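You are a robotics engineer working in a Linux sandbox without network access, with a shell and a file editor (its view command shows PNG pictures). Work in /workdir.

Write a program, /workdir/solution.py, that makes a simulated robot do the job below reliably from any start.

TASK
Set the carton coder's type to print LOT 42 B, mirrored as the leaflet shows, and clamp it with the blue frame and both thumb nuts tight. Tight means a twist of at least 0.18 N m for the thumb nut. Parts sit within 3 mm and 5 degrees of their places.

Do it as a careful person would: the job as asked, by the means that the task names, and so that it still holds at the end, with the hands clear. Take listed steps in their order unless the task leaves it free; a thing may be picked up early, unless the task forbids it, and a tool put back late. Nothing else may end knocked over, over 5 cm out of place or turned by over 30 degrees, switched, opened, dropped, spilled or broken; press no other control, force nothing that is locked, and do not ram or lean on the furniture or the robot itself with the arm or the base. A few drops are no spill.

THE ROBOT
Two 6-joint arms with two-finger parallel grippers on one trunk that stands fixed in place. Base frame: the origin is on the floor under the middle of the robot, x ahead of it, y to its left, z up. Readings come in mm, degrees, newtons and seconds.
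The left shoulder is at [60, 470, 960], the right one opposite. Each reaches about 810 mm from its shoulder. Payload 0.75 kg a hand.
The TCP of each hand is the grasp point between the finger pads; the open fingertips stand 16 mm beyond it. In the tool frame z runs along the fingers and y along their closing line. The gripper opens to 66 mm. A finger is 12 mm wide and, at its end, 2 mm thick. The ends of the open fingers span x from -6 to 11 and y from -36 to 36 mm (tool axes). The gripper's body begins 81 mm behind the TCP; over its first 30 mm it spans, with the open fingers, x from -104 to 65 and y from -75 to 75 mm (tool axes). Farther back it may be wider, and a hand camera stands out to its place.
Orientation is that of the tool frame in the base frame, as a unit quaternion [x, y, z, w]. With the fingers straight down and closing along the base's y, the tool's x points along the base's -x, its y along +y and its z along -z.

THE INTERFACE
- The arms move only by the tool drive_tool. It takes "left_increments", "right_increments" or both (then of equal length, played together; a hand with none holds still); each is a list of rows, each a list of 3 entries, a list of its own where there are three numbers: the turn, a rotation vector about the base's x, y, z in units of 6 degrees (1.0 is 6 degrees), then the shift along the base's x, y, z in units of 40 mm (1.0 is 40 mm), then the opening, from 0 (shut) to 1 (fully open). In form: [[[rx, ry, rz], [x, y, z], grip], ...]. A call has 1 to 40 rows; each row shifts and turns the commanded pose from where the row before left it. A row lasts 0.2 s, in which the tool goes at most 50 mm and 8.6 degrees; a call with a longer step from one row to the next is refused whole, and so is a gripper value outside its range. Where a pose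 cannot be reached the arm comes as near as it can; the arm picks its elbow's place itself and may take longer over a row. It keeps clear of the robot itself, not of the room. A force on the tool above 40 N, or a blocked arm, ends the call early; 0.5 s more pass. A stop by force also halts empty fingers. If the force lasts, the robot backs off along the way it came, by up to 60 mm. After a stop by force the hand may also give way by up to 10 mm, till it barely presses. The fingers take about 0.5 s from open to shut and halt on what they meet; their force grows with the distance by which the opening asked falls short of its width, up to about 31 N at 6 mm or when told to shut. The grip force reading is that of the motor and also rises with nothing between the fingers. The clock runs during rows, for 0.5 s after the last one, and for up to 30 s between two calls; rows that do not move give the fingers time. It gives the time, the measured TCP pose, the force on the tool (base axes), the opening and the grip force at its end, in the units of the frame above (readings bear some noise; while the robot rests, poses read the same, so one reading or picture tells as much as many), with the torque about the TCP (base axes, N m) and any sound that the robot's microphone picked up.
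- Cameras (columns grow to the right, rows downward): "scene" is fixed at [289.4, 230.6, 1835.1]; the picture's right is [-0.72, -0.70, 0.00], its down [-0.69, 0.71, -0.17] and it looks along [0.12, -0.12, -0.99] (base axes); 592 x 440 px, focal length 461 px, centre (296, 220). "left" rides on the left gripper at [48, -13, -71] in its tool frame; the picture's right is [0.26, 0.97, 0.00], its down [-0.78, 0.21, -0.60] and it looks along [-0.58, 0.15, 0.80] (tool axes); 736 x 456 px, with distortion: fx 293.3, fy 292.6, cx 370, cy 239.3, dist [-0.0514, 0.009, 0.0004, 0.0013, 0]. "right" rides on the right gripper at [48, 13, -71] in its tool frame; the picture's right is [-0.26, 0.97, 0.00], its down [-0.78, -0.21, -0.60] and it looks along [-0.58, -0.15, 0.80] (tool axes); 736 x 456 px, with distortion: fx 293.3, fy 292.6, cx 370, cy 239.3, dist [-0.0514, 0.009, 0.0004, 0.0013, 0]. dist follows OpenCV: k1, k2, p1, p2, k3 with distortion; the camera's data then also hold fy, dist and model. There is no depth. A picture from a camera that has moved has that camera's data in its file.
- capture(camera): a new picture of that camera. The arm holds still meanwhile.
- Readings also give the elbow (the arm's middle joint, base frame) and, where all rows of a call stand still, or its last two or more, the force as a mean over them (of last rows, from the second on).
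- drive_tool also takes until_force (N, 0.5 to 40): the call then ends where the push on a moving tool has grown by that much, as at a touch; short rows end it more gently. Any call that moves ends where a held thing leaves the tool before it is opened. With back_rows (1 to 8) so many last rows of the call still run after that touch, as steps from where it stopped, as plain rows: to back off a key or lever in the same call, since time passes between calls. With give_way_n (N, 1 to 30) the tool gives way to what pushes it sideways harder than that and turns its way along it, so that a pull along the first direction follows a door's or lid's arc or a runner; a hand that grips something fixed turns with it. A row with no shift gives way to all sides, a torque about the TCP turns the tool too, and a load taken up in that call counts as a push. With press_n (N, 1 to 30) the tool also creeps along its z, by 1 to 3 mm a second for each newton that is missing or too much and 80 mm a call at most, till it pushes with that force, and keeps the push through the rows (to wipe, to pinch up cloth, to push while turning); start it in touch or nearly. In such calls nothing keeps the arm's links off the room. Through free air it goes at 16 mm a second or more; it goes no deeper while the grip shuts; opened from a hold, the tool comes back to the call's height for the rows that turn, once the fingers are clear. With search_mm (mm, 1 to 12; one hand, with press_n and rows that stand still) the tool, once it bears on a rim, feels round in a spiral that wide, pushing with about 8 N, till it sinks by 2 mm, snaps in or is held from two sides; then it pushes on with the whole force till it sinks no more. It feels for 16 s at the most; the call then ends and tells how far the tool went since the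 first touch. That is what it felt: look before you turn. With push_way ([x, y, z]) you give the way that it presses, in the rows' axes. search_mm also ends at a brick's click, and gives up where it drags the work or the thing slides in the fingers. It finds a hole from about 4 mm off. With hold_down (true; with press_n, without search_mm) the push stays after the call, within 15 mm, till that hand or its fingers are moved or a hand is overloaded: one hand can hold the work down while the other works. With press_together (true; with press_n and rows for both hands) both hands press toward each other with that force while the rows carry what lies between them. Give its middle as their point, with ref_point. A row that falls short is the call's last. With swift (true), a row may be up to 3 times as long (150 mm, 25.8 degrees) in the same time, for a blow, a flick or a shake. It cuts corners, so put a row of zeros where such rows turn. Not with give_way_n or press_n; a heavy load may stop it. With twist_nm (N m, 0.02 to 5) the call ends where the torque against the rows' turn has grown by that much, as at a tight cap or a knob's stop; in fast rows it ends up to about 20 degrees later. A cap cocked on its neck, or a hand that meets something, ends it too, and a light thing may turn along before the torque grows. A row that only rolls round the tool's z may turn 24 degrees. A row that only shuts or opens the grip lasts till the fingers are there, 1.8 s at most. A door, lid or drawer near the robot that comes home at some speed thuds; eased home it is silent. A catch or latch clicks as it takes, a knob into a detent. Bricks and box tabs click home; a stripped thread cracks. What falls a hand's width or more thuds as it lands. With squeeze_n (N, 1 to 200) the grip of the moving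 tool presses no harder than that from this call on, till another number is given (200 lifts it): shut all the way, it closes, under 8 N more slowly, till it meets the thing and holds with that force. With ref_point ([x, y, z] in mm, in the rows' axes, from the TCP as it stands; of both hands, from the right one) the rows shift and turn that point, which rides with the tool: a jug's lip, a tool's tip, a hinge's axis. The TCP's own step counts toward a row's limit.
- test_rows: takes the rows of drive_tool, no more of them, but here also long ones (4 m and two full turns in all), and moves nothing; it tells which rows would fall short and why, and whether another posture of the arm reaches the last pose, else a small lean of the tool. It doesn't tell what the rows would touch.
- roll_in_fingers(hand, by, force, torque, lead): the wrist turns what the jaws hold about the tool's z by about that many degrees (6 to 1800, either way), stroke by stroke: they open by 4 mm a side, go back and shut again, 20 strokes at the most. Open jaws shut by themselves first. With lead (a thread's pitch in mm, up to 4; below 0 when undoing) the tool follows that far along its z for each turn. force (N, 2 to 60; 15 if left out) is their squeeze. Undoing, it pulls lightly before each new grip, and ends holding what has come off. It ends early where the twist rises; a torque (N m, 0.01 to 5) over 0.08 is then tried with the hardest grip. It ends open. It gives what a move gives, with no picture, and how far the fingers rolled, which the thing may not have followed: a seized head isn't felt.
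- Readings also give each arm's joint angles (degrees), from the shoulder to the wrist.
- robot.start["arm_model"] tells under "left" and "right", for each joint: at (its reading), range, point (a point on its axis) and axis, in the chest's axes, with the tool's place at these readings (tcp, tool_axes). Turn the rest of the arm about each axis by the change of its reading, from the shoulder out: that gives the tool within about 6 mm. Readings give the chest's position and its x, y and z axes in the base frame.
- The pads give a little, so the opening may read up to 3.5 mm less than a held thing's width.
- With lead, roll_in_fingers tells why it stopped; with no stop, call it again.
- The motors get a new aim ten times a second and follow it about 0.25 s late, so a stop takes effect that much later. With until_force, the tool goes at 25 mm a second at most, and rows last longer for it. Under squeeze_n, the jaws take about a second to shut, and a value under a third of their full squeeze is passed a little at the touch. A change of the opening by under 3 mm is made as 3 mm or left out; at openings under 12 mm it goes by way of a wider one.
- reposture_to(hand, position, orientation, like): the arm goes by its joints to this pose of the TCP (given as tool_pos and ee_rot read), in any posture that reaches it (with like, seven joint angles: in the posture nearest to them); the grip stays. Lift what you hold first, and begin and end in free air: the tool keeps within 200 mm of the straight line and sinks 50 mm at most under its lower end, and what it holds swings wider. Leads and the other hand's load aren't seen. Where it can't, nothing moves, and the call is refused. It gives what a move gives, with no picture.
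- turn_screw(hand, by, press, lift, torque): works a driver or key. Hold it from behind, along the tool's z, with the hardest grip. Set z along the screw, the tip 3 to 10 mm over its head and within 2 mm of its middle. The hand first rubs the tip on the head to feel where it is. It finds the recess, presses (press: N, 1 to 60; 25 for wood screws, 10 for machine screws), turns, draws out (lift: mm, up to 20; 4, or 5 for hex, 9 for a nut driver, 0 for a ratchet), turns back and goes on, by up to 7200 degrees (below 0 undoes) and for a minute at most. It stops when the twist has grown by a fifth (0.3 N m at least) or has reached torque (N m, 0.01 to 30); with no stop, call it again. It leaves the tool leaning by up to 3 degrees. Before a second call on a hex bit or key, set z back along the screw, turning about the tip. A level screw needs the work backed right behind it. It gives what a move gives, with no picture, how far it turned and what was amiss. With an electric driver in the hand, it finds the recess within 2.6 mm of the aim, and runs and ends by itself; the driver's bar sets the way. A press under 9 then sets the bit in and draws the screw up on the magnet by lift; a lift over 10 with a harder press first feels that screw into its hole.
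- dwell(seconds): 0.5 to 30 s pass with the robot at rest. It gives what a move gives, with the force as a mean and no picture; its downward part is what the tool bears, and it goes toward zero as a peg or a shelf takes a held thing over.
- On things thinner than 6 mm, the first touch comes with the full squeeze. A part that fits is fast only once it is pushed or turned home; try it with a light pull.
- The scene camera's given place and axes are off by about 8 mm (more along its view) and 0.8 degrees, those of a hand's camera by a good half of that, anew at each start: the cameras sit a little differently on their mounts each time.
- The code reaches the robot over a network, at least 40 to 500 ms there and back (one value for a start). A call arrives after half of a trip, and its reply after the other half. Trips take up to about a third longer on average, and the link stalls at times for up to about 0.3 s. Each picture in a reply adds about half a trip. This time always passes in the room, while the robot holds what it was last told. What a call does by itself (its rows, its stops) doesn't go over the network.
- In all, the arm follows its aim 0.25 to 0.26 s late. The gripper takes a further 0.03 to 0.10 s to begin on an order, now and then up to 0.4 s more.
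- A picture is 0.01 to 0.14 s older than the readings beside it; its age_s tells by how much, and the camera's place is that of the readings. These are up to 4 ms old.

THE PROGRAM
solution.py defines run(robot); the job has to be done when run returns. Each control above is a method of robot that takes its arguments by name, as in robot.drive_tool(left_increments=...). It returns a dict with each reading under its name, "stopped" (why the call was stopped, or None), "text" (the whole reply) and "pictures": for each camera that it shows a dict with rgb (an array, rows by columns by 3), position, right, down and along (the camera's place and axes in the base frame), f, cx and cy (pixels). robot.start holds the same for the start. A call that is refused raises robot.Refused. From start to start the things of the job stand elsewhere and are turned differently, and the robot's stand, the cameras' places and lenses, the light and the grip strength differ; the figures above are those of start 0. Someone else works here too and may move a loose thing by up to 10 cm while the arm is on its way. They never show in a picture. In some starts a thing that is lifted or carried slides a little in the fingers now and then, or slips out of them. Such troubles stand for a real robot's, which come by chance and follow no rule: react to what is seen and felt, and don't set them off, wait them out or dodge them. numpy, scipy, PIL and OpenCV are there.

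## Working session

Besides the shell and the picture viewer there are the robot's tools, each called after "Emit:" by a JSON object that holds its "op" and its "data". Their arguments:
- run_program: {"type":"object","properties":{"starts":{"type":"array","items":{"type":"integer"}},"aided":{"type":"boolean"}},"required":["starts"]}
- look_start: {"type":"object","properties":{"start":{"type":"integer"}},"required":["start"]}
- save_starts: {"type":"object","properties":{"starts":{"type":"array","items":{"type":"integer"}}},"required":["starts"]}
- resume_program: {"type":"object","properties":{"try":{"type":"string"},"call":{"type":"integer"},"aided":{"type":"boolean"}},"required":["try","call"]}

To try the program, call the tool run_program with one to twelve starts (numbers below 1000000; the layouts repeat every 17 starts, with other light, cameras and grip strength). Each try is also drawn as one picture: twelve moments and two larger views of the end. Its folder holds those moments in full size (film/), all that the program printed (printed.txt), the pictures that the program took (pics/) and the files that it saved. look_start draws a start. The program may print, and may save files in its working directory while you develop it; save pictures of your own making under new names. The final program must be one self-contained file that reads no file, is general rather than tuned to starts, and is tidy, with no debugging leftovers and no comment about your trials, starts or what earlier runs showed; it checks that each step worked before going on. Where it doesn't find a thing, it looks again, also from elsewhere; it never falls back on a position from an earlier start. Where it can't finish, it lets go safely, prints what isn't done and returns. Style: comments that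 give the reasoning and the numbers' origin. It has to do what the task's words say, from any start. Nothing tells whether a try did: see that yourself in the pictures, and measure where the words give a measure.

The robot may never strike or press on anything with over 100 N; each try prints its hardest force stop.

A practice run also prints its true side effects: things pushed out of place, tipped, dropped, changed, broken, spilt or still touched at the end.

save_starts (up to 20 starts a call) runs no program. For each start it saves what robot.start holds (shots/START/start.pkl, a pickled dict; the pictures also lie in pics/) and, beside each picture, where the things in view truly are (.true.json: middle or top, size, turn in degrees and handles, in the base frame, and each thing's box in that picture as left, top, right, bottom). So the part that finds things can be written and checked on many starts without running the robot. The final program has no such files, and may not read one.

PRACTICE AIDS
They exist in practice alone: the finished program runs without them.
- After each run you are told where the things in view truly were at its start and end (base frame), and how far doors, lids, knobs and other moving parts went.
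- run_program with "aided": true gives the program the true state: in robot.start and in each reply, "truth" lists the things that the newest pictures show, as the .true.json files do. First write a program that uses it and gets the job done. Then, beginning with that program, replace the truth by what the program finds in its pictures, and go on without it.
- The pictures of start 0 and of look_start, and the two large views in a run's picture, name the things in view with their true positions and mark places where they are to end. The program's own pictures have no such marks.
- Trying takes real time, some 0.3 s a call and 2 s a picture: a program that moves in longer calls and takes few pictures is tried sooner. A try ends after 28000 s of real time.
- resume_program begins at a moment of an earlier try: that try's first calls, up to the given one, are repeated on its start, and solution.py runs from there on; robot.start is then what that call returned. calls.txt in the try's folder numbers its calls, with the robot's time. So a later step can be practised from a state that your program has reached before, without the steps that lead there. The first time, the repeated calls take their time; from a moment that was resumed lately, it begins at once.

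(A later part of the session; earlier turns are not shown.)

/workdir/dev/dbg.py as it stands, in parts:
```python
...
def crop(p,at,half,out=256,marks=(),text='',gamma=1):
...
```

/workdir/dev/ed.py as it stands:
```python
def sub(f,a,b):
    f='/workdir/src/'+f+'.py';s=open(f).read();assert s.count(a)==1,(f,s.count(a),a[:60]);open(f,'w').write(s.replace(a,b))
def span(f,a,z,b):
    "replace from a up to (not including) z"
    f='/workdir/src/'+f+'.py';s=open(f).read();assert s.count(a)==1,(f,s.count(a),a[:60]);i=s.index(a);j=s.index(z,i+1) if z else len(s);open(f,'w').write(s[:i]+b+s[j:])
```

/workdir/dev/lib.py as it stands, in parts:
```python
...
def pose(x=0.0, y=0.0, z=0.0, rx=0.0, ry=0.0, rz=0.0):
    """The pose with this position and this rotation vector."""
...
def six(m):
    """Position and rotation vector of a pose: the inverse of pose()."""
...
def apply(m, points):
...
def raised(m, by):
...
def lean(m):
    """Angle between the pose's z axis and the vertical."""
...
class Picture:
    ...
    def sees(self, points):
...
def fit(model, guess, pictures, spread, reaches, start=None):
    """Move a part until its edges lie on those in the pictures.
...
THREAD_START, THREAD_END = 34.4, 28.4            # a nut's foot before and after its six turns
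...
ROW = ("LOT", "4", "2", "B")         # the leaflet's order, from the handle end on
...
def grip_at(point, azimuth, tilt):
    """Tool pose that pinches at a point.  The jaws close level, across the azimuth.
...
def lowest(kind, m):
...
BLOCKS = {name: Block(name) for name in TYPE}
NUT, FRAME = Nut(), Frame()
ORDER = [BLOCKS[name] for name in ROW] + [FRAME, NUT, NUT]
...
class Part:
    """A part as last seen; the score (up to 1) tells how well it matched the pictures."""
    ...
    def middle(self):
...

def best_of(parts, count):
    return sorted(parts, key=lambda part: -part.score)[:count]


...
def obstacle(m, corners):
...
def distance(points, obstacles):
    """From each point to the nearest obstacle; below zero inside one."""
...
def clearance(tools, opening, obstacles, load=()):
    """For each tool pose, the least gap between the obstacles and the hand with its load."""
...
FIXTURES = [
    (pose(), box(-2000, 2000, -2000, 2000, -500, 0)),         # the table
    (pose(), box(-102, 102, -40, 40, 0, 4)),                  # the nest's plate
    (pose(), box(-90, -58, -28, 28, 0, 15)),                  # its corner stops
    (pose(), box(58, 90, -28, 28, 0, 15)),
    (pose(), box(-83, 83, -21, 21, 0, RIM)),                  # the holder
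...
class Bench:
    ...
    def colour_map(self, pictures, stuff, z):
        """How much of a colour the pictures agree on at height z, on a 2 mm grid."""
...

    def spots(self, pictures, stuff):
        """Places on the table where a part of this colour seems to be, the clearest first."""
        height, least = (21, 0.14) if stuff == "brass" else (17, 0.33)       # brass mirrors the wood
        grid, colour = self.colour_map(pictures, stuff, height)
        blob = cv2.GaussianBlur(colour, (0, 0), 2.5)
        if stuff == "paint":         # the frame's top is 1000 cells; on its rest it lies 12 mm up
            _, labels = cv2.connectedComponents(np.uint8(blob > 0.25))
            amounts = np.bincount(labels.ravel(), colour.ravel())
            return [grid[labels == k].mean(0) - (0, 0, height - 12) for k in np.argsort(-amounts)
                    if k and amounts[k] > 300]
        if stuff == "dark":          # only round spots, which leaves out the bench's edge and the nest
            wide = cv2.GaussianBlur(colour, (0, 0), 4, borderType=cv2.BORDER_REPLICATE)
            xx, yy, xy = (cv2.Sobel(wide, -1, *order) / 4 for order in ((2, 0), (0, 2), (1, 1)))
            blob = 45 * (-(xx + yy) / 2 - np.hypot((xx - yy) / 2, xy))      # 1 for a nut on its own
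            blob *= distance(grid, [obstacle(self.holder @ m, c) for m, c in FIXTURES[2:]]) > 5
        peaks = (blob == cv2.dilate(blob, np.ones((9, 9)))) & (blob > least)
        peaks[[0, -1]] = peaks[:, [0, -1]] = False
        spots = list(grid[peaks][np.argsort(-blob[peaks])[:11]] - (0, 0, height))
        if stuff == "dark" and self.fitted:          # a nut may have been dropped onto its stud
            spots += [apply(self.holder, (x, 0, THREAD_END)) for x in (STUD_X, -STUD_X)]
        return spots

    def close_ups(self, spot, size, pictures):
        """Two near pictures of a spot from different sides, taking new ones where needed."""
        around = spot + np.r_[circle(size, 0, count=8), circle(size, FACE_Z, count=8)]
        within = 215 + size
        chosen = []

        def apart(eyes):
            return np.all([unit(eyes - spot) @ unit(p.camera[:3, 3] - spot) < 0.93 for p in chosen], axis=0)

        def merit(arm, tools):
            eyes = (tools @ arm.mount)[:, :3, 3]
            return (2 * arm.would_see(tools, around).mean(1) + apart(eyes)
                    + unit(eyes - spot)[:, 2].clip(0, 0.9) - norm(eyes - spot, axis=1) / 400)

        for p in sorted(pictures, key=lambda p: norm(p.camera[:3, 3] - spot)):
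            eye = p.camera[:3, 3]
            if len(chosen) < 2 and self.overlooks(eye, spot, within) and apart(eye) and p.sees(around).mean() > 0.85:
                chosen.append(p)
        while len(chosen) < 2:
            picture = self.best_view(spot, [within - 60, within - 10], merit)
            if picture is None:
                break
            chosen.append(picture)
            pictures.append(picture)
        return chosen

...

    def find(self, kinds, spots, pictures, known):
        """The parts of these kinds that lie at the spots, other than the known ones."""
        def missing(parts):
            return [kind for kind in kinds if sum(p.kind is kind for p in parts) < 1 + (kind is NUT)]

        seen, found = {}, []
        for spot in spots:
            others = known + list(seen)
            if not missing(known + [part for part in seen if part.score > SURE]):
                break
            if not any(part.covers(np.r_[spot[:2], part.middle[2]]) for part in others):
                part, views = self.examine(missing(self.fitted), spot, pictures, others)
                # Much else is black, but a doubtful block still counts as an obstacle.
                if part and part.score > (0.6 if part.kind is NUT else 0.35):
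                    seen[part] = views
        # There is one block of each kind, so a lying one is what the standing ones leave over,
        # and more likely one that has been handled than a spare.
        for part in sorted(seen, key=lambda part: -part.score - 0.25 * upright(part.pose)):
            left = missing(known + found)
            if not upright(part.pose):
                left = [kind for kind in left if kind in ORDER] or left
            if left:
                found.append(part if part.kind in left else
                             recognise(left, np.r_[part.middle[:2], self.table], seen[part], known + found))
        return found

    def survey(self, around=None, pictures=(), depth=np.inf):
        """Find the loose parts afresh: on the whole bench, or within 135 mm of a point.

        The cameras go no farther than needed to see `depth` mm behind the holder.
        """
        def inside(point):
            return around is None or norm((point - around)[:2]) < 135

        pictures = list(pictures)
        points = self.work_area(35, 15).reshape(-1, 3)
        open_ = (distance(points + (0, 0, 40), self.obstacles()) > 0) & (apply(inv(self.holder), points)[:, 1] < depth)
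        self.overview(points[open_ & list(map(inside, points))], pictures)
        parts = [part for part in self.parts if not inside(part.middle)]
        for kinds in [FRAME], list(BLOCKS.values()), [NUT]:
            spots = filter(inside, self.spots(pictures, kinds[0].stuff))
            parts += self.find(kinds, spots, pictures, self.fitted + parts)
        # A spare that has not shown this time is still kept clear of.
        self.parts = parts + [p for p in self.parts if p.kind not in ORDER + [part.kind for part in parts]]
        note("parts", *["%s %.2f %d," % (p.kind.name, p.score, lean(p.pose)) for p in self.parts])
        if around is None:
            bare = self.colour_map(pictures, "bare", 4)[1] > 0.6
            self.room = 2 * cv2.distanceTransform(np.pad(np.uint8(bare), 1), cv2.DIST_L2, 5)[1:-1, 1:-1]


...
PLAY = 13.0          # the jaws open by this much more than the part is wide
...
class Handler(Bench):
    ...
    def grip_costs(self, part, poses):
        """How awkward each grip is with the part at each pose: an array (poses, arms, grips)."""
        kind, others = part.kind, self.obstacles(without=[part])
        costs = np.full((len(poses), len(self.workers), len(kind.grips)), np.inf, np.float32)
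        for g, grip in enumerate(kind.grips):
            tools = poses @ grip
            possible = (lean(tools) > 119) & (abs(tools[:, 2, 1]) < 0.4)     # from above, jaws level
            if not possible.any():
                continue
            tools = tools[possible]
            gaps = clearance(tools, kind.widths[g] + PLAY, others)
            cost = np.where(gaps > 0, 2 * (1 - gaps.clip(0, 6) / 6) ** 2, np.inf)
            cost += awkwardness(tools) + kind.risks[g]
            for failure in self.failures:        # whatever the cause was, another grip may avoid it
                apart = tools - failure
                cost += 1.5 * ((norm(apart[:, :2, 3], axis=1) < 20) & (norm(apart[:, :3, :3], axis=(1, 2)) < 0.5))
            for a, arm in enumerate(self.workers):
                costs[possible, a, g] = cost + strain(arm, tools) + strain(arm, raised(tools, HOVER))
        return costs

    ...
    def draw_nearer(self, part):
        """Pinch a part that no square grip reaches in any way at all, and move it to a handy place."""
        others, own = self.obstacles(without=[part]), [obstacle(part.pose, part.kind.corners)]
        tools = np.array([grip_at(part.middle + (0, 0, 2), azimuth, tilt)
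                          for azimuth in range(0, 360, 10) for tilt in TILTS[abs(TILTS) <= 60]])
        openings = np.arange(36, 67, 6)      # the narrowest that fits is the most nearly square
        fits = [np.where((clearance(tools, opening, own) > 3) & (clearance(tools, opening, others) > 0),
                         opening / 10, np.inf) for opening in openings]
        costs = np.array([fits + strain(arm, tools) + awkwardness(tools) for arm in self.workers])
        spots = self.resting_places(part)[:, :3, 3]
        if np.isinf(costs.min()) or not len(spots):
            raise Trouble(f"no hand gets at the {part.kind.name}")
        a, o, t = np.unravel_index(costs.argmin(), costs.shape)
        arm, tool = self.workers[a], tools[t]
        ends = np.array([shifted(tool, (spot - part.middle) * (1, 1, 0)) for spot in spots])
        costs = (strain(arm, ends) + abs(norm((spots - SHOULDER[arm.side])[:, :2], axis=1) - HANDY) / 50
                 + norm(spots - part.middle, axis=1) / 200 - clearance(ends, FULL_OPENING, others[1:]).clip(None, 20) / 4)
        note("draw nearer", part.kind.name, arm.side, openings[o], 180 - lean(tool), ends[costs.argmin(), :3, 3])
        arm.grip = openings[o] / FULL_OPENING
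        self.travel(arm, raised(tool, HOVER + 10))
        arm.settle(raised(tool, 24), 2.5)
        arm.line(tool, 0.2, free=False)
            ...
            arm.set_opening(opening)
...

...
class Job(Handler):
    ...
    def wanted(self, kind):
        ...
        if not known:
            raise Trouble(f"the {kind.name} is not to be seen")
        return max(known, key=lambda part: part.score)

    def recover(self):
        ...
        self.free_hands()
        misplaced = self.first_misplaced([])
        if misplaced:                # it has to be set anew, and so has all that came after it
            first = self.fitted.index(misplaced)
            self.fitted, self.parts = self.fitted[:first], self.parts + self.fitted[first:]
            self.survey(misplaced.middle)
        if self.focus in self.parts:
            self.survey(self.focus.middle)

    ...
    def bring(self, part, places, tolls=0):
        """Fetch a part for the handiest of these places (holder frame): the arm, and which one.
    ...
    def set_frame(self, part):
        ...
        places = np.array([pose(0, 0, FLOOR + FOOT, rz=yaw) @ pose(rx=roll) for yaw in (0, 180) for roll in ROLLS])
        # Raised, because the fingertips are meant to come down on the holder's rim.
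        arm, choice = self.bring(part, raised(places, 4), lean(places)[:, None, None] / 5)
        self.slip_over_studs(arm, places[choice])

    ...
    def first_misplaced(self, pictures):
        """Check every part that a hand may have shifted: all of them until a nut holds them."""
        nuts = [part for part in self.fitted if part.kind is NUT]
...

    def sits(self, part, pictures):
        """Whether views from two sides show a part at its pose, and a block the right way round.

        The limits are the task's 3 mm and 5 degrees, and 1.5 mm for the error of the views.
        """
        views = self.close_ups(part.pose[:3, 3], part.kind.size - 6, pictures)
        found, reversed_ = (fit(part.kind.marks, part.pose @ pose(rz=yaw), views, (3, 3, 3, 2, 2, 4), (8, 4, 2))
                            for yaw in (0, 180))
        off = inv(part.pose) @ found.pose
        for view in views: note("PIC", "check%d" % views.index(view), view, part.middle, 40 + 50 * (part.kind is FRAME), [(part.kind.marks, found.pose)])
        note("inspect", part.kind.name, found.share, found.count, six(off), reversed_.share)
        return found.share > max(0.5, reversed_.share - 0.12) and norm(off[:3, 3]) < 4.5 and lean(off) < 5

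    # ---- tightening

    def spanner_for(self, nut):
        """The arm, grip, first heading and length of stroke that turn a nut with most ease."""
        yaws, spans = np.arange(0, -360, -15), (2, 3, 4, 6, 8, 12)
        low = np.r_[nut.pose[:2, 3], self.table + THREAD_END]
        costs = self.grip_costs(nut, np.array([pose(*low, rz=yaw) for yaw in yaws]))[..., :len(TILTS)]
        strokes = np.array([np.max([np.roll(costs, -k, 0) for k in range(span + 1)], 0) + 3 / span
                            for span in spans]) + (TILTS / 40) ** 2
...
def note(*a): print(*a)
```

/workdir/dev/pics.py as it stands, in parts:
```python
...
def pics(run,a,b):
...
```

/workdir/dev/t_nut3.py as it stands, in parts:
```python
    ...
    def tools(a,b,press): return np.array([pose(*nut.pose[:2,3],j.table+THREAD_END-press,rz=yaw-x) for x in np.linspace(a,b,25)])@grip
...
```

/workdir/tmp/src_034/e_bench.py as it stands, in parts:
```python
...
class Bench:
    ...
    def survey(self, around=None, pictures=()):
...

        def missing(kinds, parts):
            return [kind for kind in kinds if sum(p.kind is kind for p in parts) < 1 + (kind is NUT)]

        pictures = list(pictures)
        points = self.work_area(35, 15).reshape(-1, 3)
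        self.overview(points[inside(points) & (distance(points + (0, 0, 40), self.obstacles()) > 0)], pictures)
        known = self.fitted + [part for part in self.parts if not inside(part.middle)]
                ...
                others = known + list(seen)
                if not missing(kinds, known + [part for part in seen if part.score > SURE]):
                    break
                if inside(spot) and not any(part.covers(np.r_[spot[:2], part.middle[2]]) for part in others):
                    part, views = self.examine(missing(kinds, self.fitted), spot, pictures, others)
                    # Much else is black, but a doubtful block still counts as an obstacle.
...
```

View /workdir/tmp/a.png

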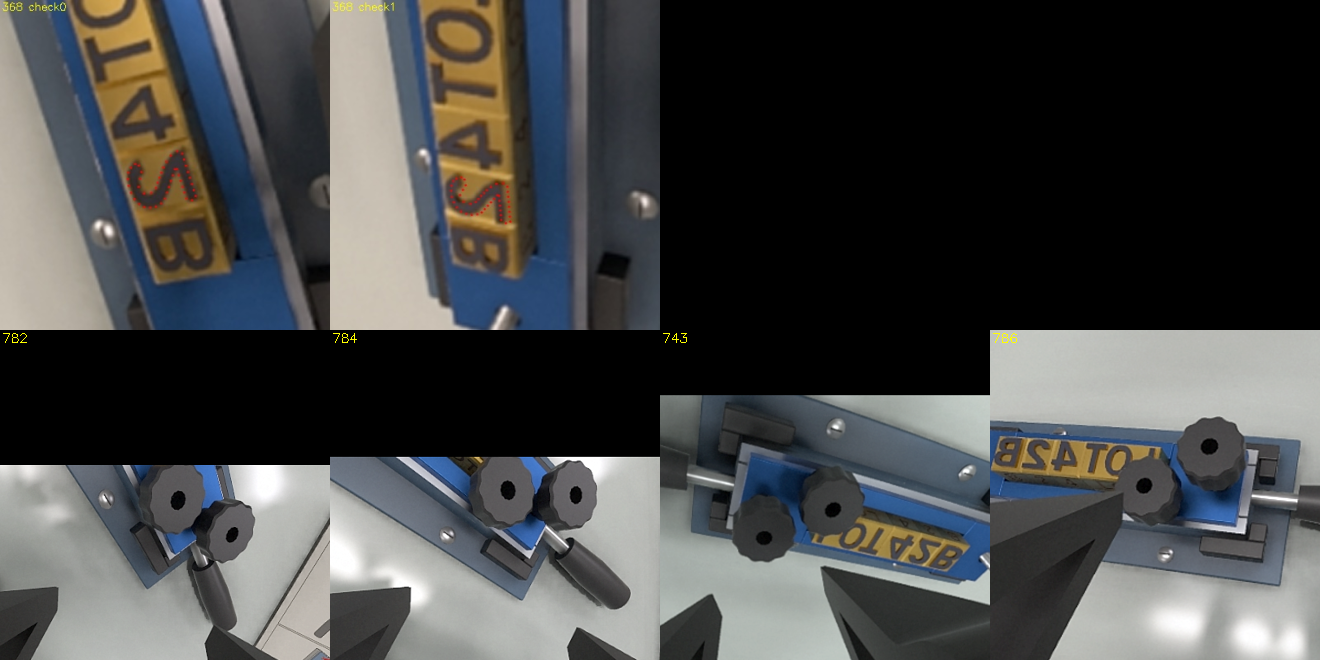

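```bash
cd /workdir && ./w 036_start50 181 310 "shut|parts|inspect|seat" | grep -v "spot.*\] [A17] "| cut -c1-100|grep -v TROUB; python3 dev/tru.py 036_start50 181 300 frame | cut -c1-140 | head -20; python3 - <<'E'
import sys;sys.path.insert(0,'/workdir/dev')
from pics import *
I=[]
for a,b in (188,198),(219,229),(283,296):
  j,P=pics('036_start50',a,b);c=apply(j.holder,(160,-80,10))
  P=sorted([p for p in P if p.sees(c[None])[0]],key=lambda p:norm(p.camera[:3,3]-c))[:2]
  I+=[crop(p,c,120,400,[],str(p.n),.8) for p in P]
cv2.imwrite('/workdir/tmp/a.png',np.vstack([np.hstack(I[0::2]),np.hstack(I[1::2])]))
E
grep -B3 "held thing left" runs/0{26,28,31,32,34,35,36}*/out.txt | grep " hold " | awk '{print $4}' | sort | uniq -c
```

```text
181 DROP frame [142. -103. 110.] 0.00
198 spot [408. -132. 766.] frame 0.88 [410.36 -129.58 765.56] 26
198 plan frame left 0 -150.00 inf inf 0.08
198 draw nearer frame right 42 0.00 [322.13 -136.61 780.56]
229 spot [415. -125. 766.] frame 0.88 [417.79 -125.57 765.57] 27
229 plan frame left 0 -150.00 inf inf 0.08
229 draw nearer frame right 42 0.00 [322.13 -136.61 780.57]
262 spot [423. -124. 766.] frame 0.92 [425.89 -126.87 766.02] 27
262 plan frame left 0 -150.00 inf inf 0.08
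262 draw nearer frame right 42 0.00 [322.13 -136.61 781.02]
295 spot [435. -122. 766.] frame 0.88 [435.87 -124.24 767.04] 23
295 plan frame right 4 -30.00 3.32 3.73 0.08
297 measure frame 0.98 106 [-0.98 -0.09 -2.91 0.86 -0.87 -0.04]
302 hold frame 0.98 [-1.07 -0.04 -0.07] 0.98 [-0.86 -0.53 -0.2 ]
304 hold frame 0.99 [0.02 -0.02 -0.04] 0.99 [0.1 -0.19 -0.1 ]
304 sight 1.00 35 [0. -0.64 1. -0.16 0.08 0.34]
181 drive ('clamp fram', [145.7, -92.9, 10.0], 343.0, 26) ('frame rest', [196.9, -121.3, 6.0], 1.0, 0)
201 drive ('clamp fram', [145.7, -92.9, 10.0], 343.0, 26) ('frame rest', [197.1, -120.3, 6.0], 1.0, 0)
202 drive ('clamp fram', [145.9, -91.9, 10.0], 343.0, 26) ('frame rest', [197.1, -120.3, 6.0], 1.0, 0)
203 drive ('clamp fram', [144.9, -91.8, 10.0], 342.0, 26) ('frame rest', [197.2, -119.3, 6.0], 1.0, 0)
204 drive ('clamp fram', [145.0, -90.8, 10.0], 342.0, 25) ('frame rest', [196.4, -118.1, 6.0], 1.0, 0)
205 drive ('clamp fram', [145.2, -89.8, 10.0], 343.0, 25) ('frame rest', [196.5, -117.1, 6.0], 0.0, 0)
206 drive ('clamp fram', [144.5, -87.6, 10.0], 343.0, 26) ('frame rest', [195.9, -115.0, 6.0], 0.0, 0)
207 drive ('clamp fram', [144.7, -86.7, 10.0], 343.0, 25) ('frame rest', [195.9, -115.0, 6.0], 0.0, 0)
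208 drive ('clamp fram', [145.8, -85.8, 10.0], 343.0, 25) ('frame rest', [197.0, -114.2, 6.0], 0.0, 0)
209 drive ('clamp fram', [145.0, -84.7, 10.0], 343.0, 26) ('frame rest', [196.3, -112.1, 6.0], 0.0, 0)
210 drive ('clamp fram', [145.3, -82.7, 10.0], 343.0, 25) ('frame rest', [196.6, -110.1, 6.0], 0.0, 0)
211 drive ('clamp fram', [145.6, -80.7, 10.0], 344.0, 25) ('frame rest', [196.8, -109.1, 6.0], 0.0, 0)
212 drive ('clamp fram', [144.6, -80.6, 11.0], 350.0, 25) ('frame rest', [197.0, -108.1, 6.0], 0.0, 0)
215 drive ('clamp fram', [144.6, -80.6, 43.0], 350.0, 25) ('frame rest', [197.0, -108.1, 6.0], 0.0, 0)
216 drive ('clamp fram', [143.0, -84.4, 10.0], 346.0, 26) ('frame rest', [197.0, -108.1, 6.0], 0.0, 0)
233 drive ('clamp fram', [142.0, -84.2, 10.0], 346.0, 26) ('frame rest', [197.0, -108.1, 6.0], 0.0, 1)
234 drive ('clamp fram', [142.2, -83.2, 10.0], 346.0, 26) ('frame rest', [197.1, -107.1, 6.0], 0.0, 0)
235 drive ('clamp fram', [142.2, -83.2, 10.0], 346.0, 26) ('frame rest', [197.4, -105.1, 6.0], 0.0, 0)
236 drive ('clamp fram', [142.3, -82.2, 10.0], 347.0, 26) ('frame rest', [197.6, -104.2, 6.0], 0.0, 0)
237 drive ('clamp fram', [142.6, -80.3, 10.0], 347.0, 26) ('frame rest', [197.7, -103.2, 6.0], 359.0, 0)
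      2 4
      2 B
      3 LOT
      4 frame
```

View /workdir/tmp/a.png

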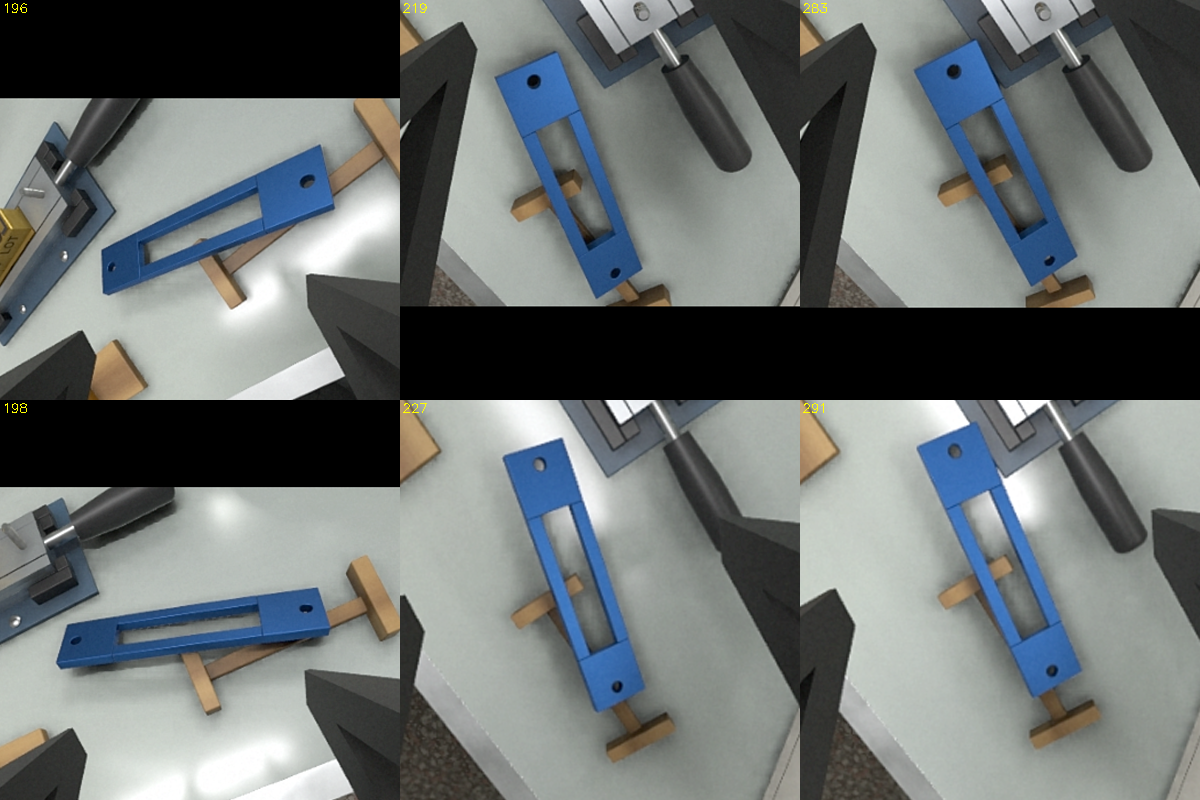

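```bash
cd /workdir && cat > tmp/e.py <<'E'
import sys;sys.path.insert(0,'dev')
from ed import *
sub('f_hand','abs(tools[:, 2, 1]) < 0.4)','abs(tools[:, 2, 1]) < 0.49)')
sub('f_hand','''            gaps = clearance(tools, kind.widths[g] + PLAY, others)
''','''            # The frame is so thin that the fingertips are meant to touch what it lies on.
            gaps = clearance(raised(tools, 4 * (kind is FRAME)), kind.widths[g] + PLAY, others)
''')
sub('g_job','''        # Raised, because the fingertips are meant to come down on the holder's rim.
        arm, choice = self.bring(part, raised(places, 4), lean''','''        arm, choice = self.bring(part, places, lean''')
sub('f_hand','''        tools = np.array([grip_at(part.middle + (0, 0, 2), azimuth, tilt)
''','''        tools = np.array([grip_at((*part.middle[:2], lowest(part.kind, part.pose) + 5 + abs(tilt) / 7), azimuth, tilt)
''')
span('e_bench','''    def spots(self''','''    def close_ups''','''    def spots(self, pictures, stuff, ground):
        """Places where a part of this colour seems to be, the clearest first.

        They lie on the table if `ground` is 0, else at that height on the holder.
        """
        height, least = (21, 0.14) if stuff == "brass" else (17, 0.33)       # brass mirrors the wood
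        grid, colour = self.colour_map(pictures, stuff, ground + height)
        blob = cv2.GaussianBlur(colour, (0, 0), 2.5)
        if stuff == "paint":         # the frame's top is 1000 cells; on its rest it lies 12 mm up
            _, labels = cv2.connectedComponents(np.uint8(blob > 0.25))
            amounts = np.bincount(labels.ravel(), colour.ravel())
            return [grid[labels == k].mean(0) - (0, 0, height - 12) for k in np.argsort(-amounts)
                    if k and amounts[k] > 300]
        if stuff == "dark":          # only round spots, which leaves out the bench's edge and the nest
            wide = cv2.GaussianBlur(colour, (0, 0), 4, borderType=cv2.BORDER_REPLICATE)
            xx, yy, xy = (cv2.Sobel(wide, -1, *order) / 4 for order in ((2, 0), (0, 2), (1, 1)))
            blob = 45 * (-(xx + yy) / 2 - np.hypot((xx - yy) / 2, xy))      # 1 for a nut on its own
        peaks = (blob == cv2.dilate(blob, np.ones((9, 9)))) & (blob > least)
        peaks[[0, -1]] = peaks[:, [0, -1]] = False
        if ground:
            peaks &= (abs(apply(inv(self.holder), grid)[..., :2]) < (95, 33)).all(2)
        elif stuff == "dark":
            peaks &= distance(grid, [obstacle(self.holder @ m, c) for m, c in FIXTURES[2:]]) > 3
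        return list(grid[peaks][np.argsort(-blob[peaks])[:11]] - (0, 0, height))

''')
sub('e_bench','''        seen, found = {}, []
''','''        known, seen, found = [part for part in known if part.kind in kinds], {}, []
''')
sub('e_bench','''            spots = filter(inside, self.spots(pictures, kinds[0].stuff))
            parts += self.find(kinds, spots, pictures, self.fitted + parts)
        # A spare that has not shown this time is still kept clear of.
        self.parts = parts + [p for p in self.parts if p.kind not in ORDER + [part.kind for part in parts]]
''','''            spots = self.spots(pictures, kinds[0].stuff, 0) + self.spots(pictures, kinds[0].stuff, THREAD_END)
            parts += self.find(kinds, filter(inside, spots), pictures, self.fitted + parts)
        # A block is hard to make out on the wood or in the row, so it may still be where it was.
        for part in self.parts:
            if missing([part.kind], self.fitted + parts) and part.kind is not NUT:
                parts += [part] if part.kind not in ORDER or self.sits(part, pictures) else []
        self.parts = parts
''')
sub('e_bench','''        def missing(parts):
            return [kind for kind in kinds if sum(p.kind is kind for p in parts) < 1 + (kind is NUT)]

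''','')
sub('e_bench','missing(known + [part','missing(kinds, known + [part')
sub('e_bench','missing(self.fitted)','missing(kinds, self.fitted)')
sub('e_bench','missing(known + found)','missing(kinds, known + found)')
sub('c_parts','''def best_of(parts, count):''','''def missing(kinds, parts):
    """Those of the kinds of which the bench has more than these parts."""
    return [kind for kind in kinds if sum(part.kind is kind for part in parts) < 1 + (kind is NUT)]


def best_of(parts, count):''')
span('g_job','''    def sits(self''','''    # ---- tightening''','')
sub('e_bench','''    def find(self, kinds''','''    def sits(self, part, pictures):
        """Whether views from two sides show a part at its pose, and a block the right way round.

        The limits are the task's 3 mm and 5 degrees, and 1.5 mm for the error of the views.
        Each view may be off by that much, so the marks are matched in each by itself.
        """
        def match(m):
            m = fit(part.kind.marks, m, views, (3, 3, 3, 2, 2, 4), (8, 4, 2)).pose
            return m, np.mean([fit(part.kind.marks, m, [view], (1, 1, 1, 0.1, 0.1, 0.1), (5, 3, 2)).share
                               for view in views])

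        views = self.close_ups(part.pose[:3, 3], part.kind.size - 6, pictures)
        if not views:
            return False
        (found, share), (_, share_reversed) = match(part.pose), match(part.pose @ pose(rz=180))
        off = inv(part.pose) @ found
        for view in views: note("PIC", "check%d" % views.index(view), view, part.middle, 40 + 50 * (part.kind is FRAME), [(part.kind.marks, found)])
        note("inspect", part.kind.name, share, six(off), share_reversed)
        return share > max(0.5, share_reversed - 0.12) and norm(off[:3, 3]) < 4.5 and lean(off) < 5

    def find(self, kinds''')
span('g_job','''        """Check every part that a hand may''','''    # ---- tightening''','''        """Check the parts that a hand may have shifted: those that nothing holds down yet."""
        on_top = [part for part in self.fitted if part.kind.stuff == self.fitted[-1].kind.stuff]
        return next((part for part in on_top
                     if part not in self.tight and not (self.sits(part, pictures) or self.sits(part, []))), None)

''')
sub('g_job','''        misplaced = self.first_misplaced([])
        if misplaced:                # it has to be set anew, and so has all that came after it
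            first = self.fitted.index(misplaced)
            self.fitted, self.parts = self.fitted[:first], self.parts + self.fitted[first:]
            self.survey(misplaced.middle)
''','''        misplaced = self.first_misplaced([])
        while misplaced:             # it has to be set anew, and so has all that came after it
            first = self.fitted.index(misplaced)
            self.fitted, self.parts = self.fitted[:first], self.parts + self.fitted[first:]
            self.survey(misplaced.middle)
            misplaced = self.first_misplaced([])
''')
sub('g_job','''        return max(known, key=lambda part: part.score)
''','''        return min(known, key=lambda part: norm(part.middle - self.holder[:3, 3]))    # it may be in the way
''')
E
python3 tmp/e.py; python3 build.py; cat > tmp/p3.py <<'E'
import sys;sys.path.insert(0,'/workdir/dev')
from pics import *
lib.note=lambda *a: a[0] in('PIC','VIEWS') or print(*a)
j,P=pics('036_start48',746,778)
loc=lambda s:apply(inv(j.holder),s).round().astype(int).tolist()
for g in 0,THREAD_END: print([loc(s) for s in j.spots(P,'dark',g)])
j,Q=pics('036_start48',740,786)
j.best_view=lambda *a:None
print([(loc(p.middle),lean(p.pose),p.score) for p in j.find([NUT],j.spots(P,'dark',THREAD_END),Q,j.fitted)])
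j,P=pics('036_start50',362,368);j.best_view=lambda *a:None
print([j.sits(p,P) for p in j.fitted[:4]])
for k in ROW: print(k,[j.sits(Part(BLOCKS[k],p.pose,1),P) for p in j.fitted[:4] if p.kind.name!=k])
E
python3 tmp/p3.py
```

```text
[[-93, -24, 0], [-93, 24, 0]]
[[69, 2, 28], [41, -8, 28]]
spot [472. -18. 769.] nut 0.8556227074917517 [470.02 -18.42 787.23] 0
spot [463.  10. 769.] nut 0.7693382069524193 [455.9    7.26 782.43] 3
[([69, 0, 47], np.float64(0.48283889166867106), np.float64(0.8556227074917517)), ([45, -15, 42], np.float64(2.813845727616009), np.float64(0.7693382069524193))]
inspect LOT 0.9514563106796117 [ 0.62 -1.53 -0.11  0.49  0.57 -0.17] 0.46601941747572817
inspect 4 0.9239130434782609 [ 0.42 -1.47 -0.61  0.14  0.74 -0.32] 0.25
inspect 2 0.9148936170212766 [ 0.08 -1.15 -1.26  0.34  0.86  0.69] 0.5425531914893618
inspect B 0.9818181818181818 [ 0.45 -1.62 -0.86  0.33  0.21 -0.79] 0.6727272727272727
[np.True_, np.True_, np.True_, np.True_]
inspect LOT 0.2961165048543689 [ 0.33  1.73  0.69  1.64  0.92 -4.93] 0.33495145631067963
inspect LOT 0.3252427184466019 [ 2.19  2.43 -0.43  0.91 -3.86 -6.26] 0.3349514563106796
inspect LOT 0.3592233009708738 [ 0.87 -1.95  0.64  0.85  0.5   0.07] 0.4174757281553398
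LOT [np.False_, np.False_, np.False_]
inspect 4 0.15217391304347827 [ 0.59 -0.4   0.77  0.17  0.27 -0.04] 0.30434782608695654
inspect 4 0.42391304347826086 [-0.96 -2.58 -0.85  0.95 -0.11 -2.46] 0.3804347826086957
inspect 4 0.32608695652173914 [ 0.36  1.25  1.37 -0.28  0.4  -2.52] 0.5
4 [np.False_, np.False_, np.False_]
inspect 2 0.43617021276595747 [ 1.52 -1.95  0.65 -0.6   0.16  1.61] 0.3723404255319149
inspect 2 0.5106382978723404 [ 2.83  1.56  2.13  0.93  0.69 -0.2 ] 0.5425531914893617
inspect 2 0.6595744680851063 [ 1.42 -1.63  0.06  0.32  0.77 -1.22] 0.6170212765957447
2 [np.False_, np.True_, np.True_]
inspect B 0.4818181818181818 [ 0.94 -1.63 -0.17 -0.96 -0.33  1.39] 0.45454545454545453
inspect B 0.3727272727272727 [0.7  1.6  2.35 1.64 0.17 1.57] 0.4909090909090909
inspect B 0.5 [ 0.14 -1.47 -1.11  0.53 -0.24  0.22] 0.5272727272727272
B [np.False_, np.False_, np.False_]
```

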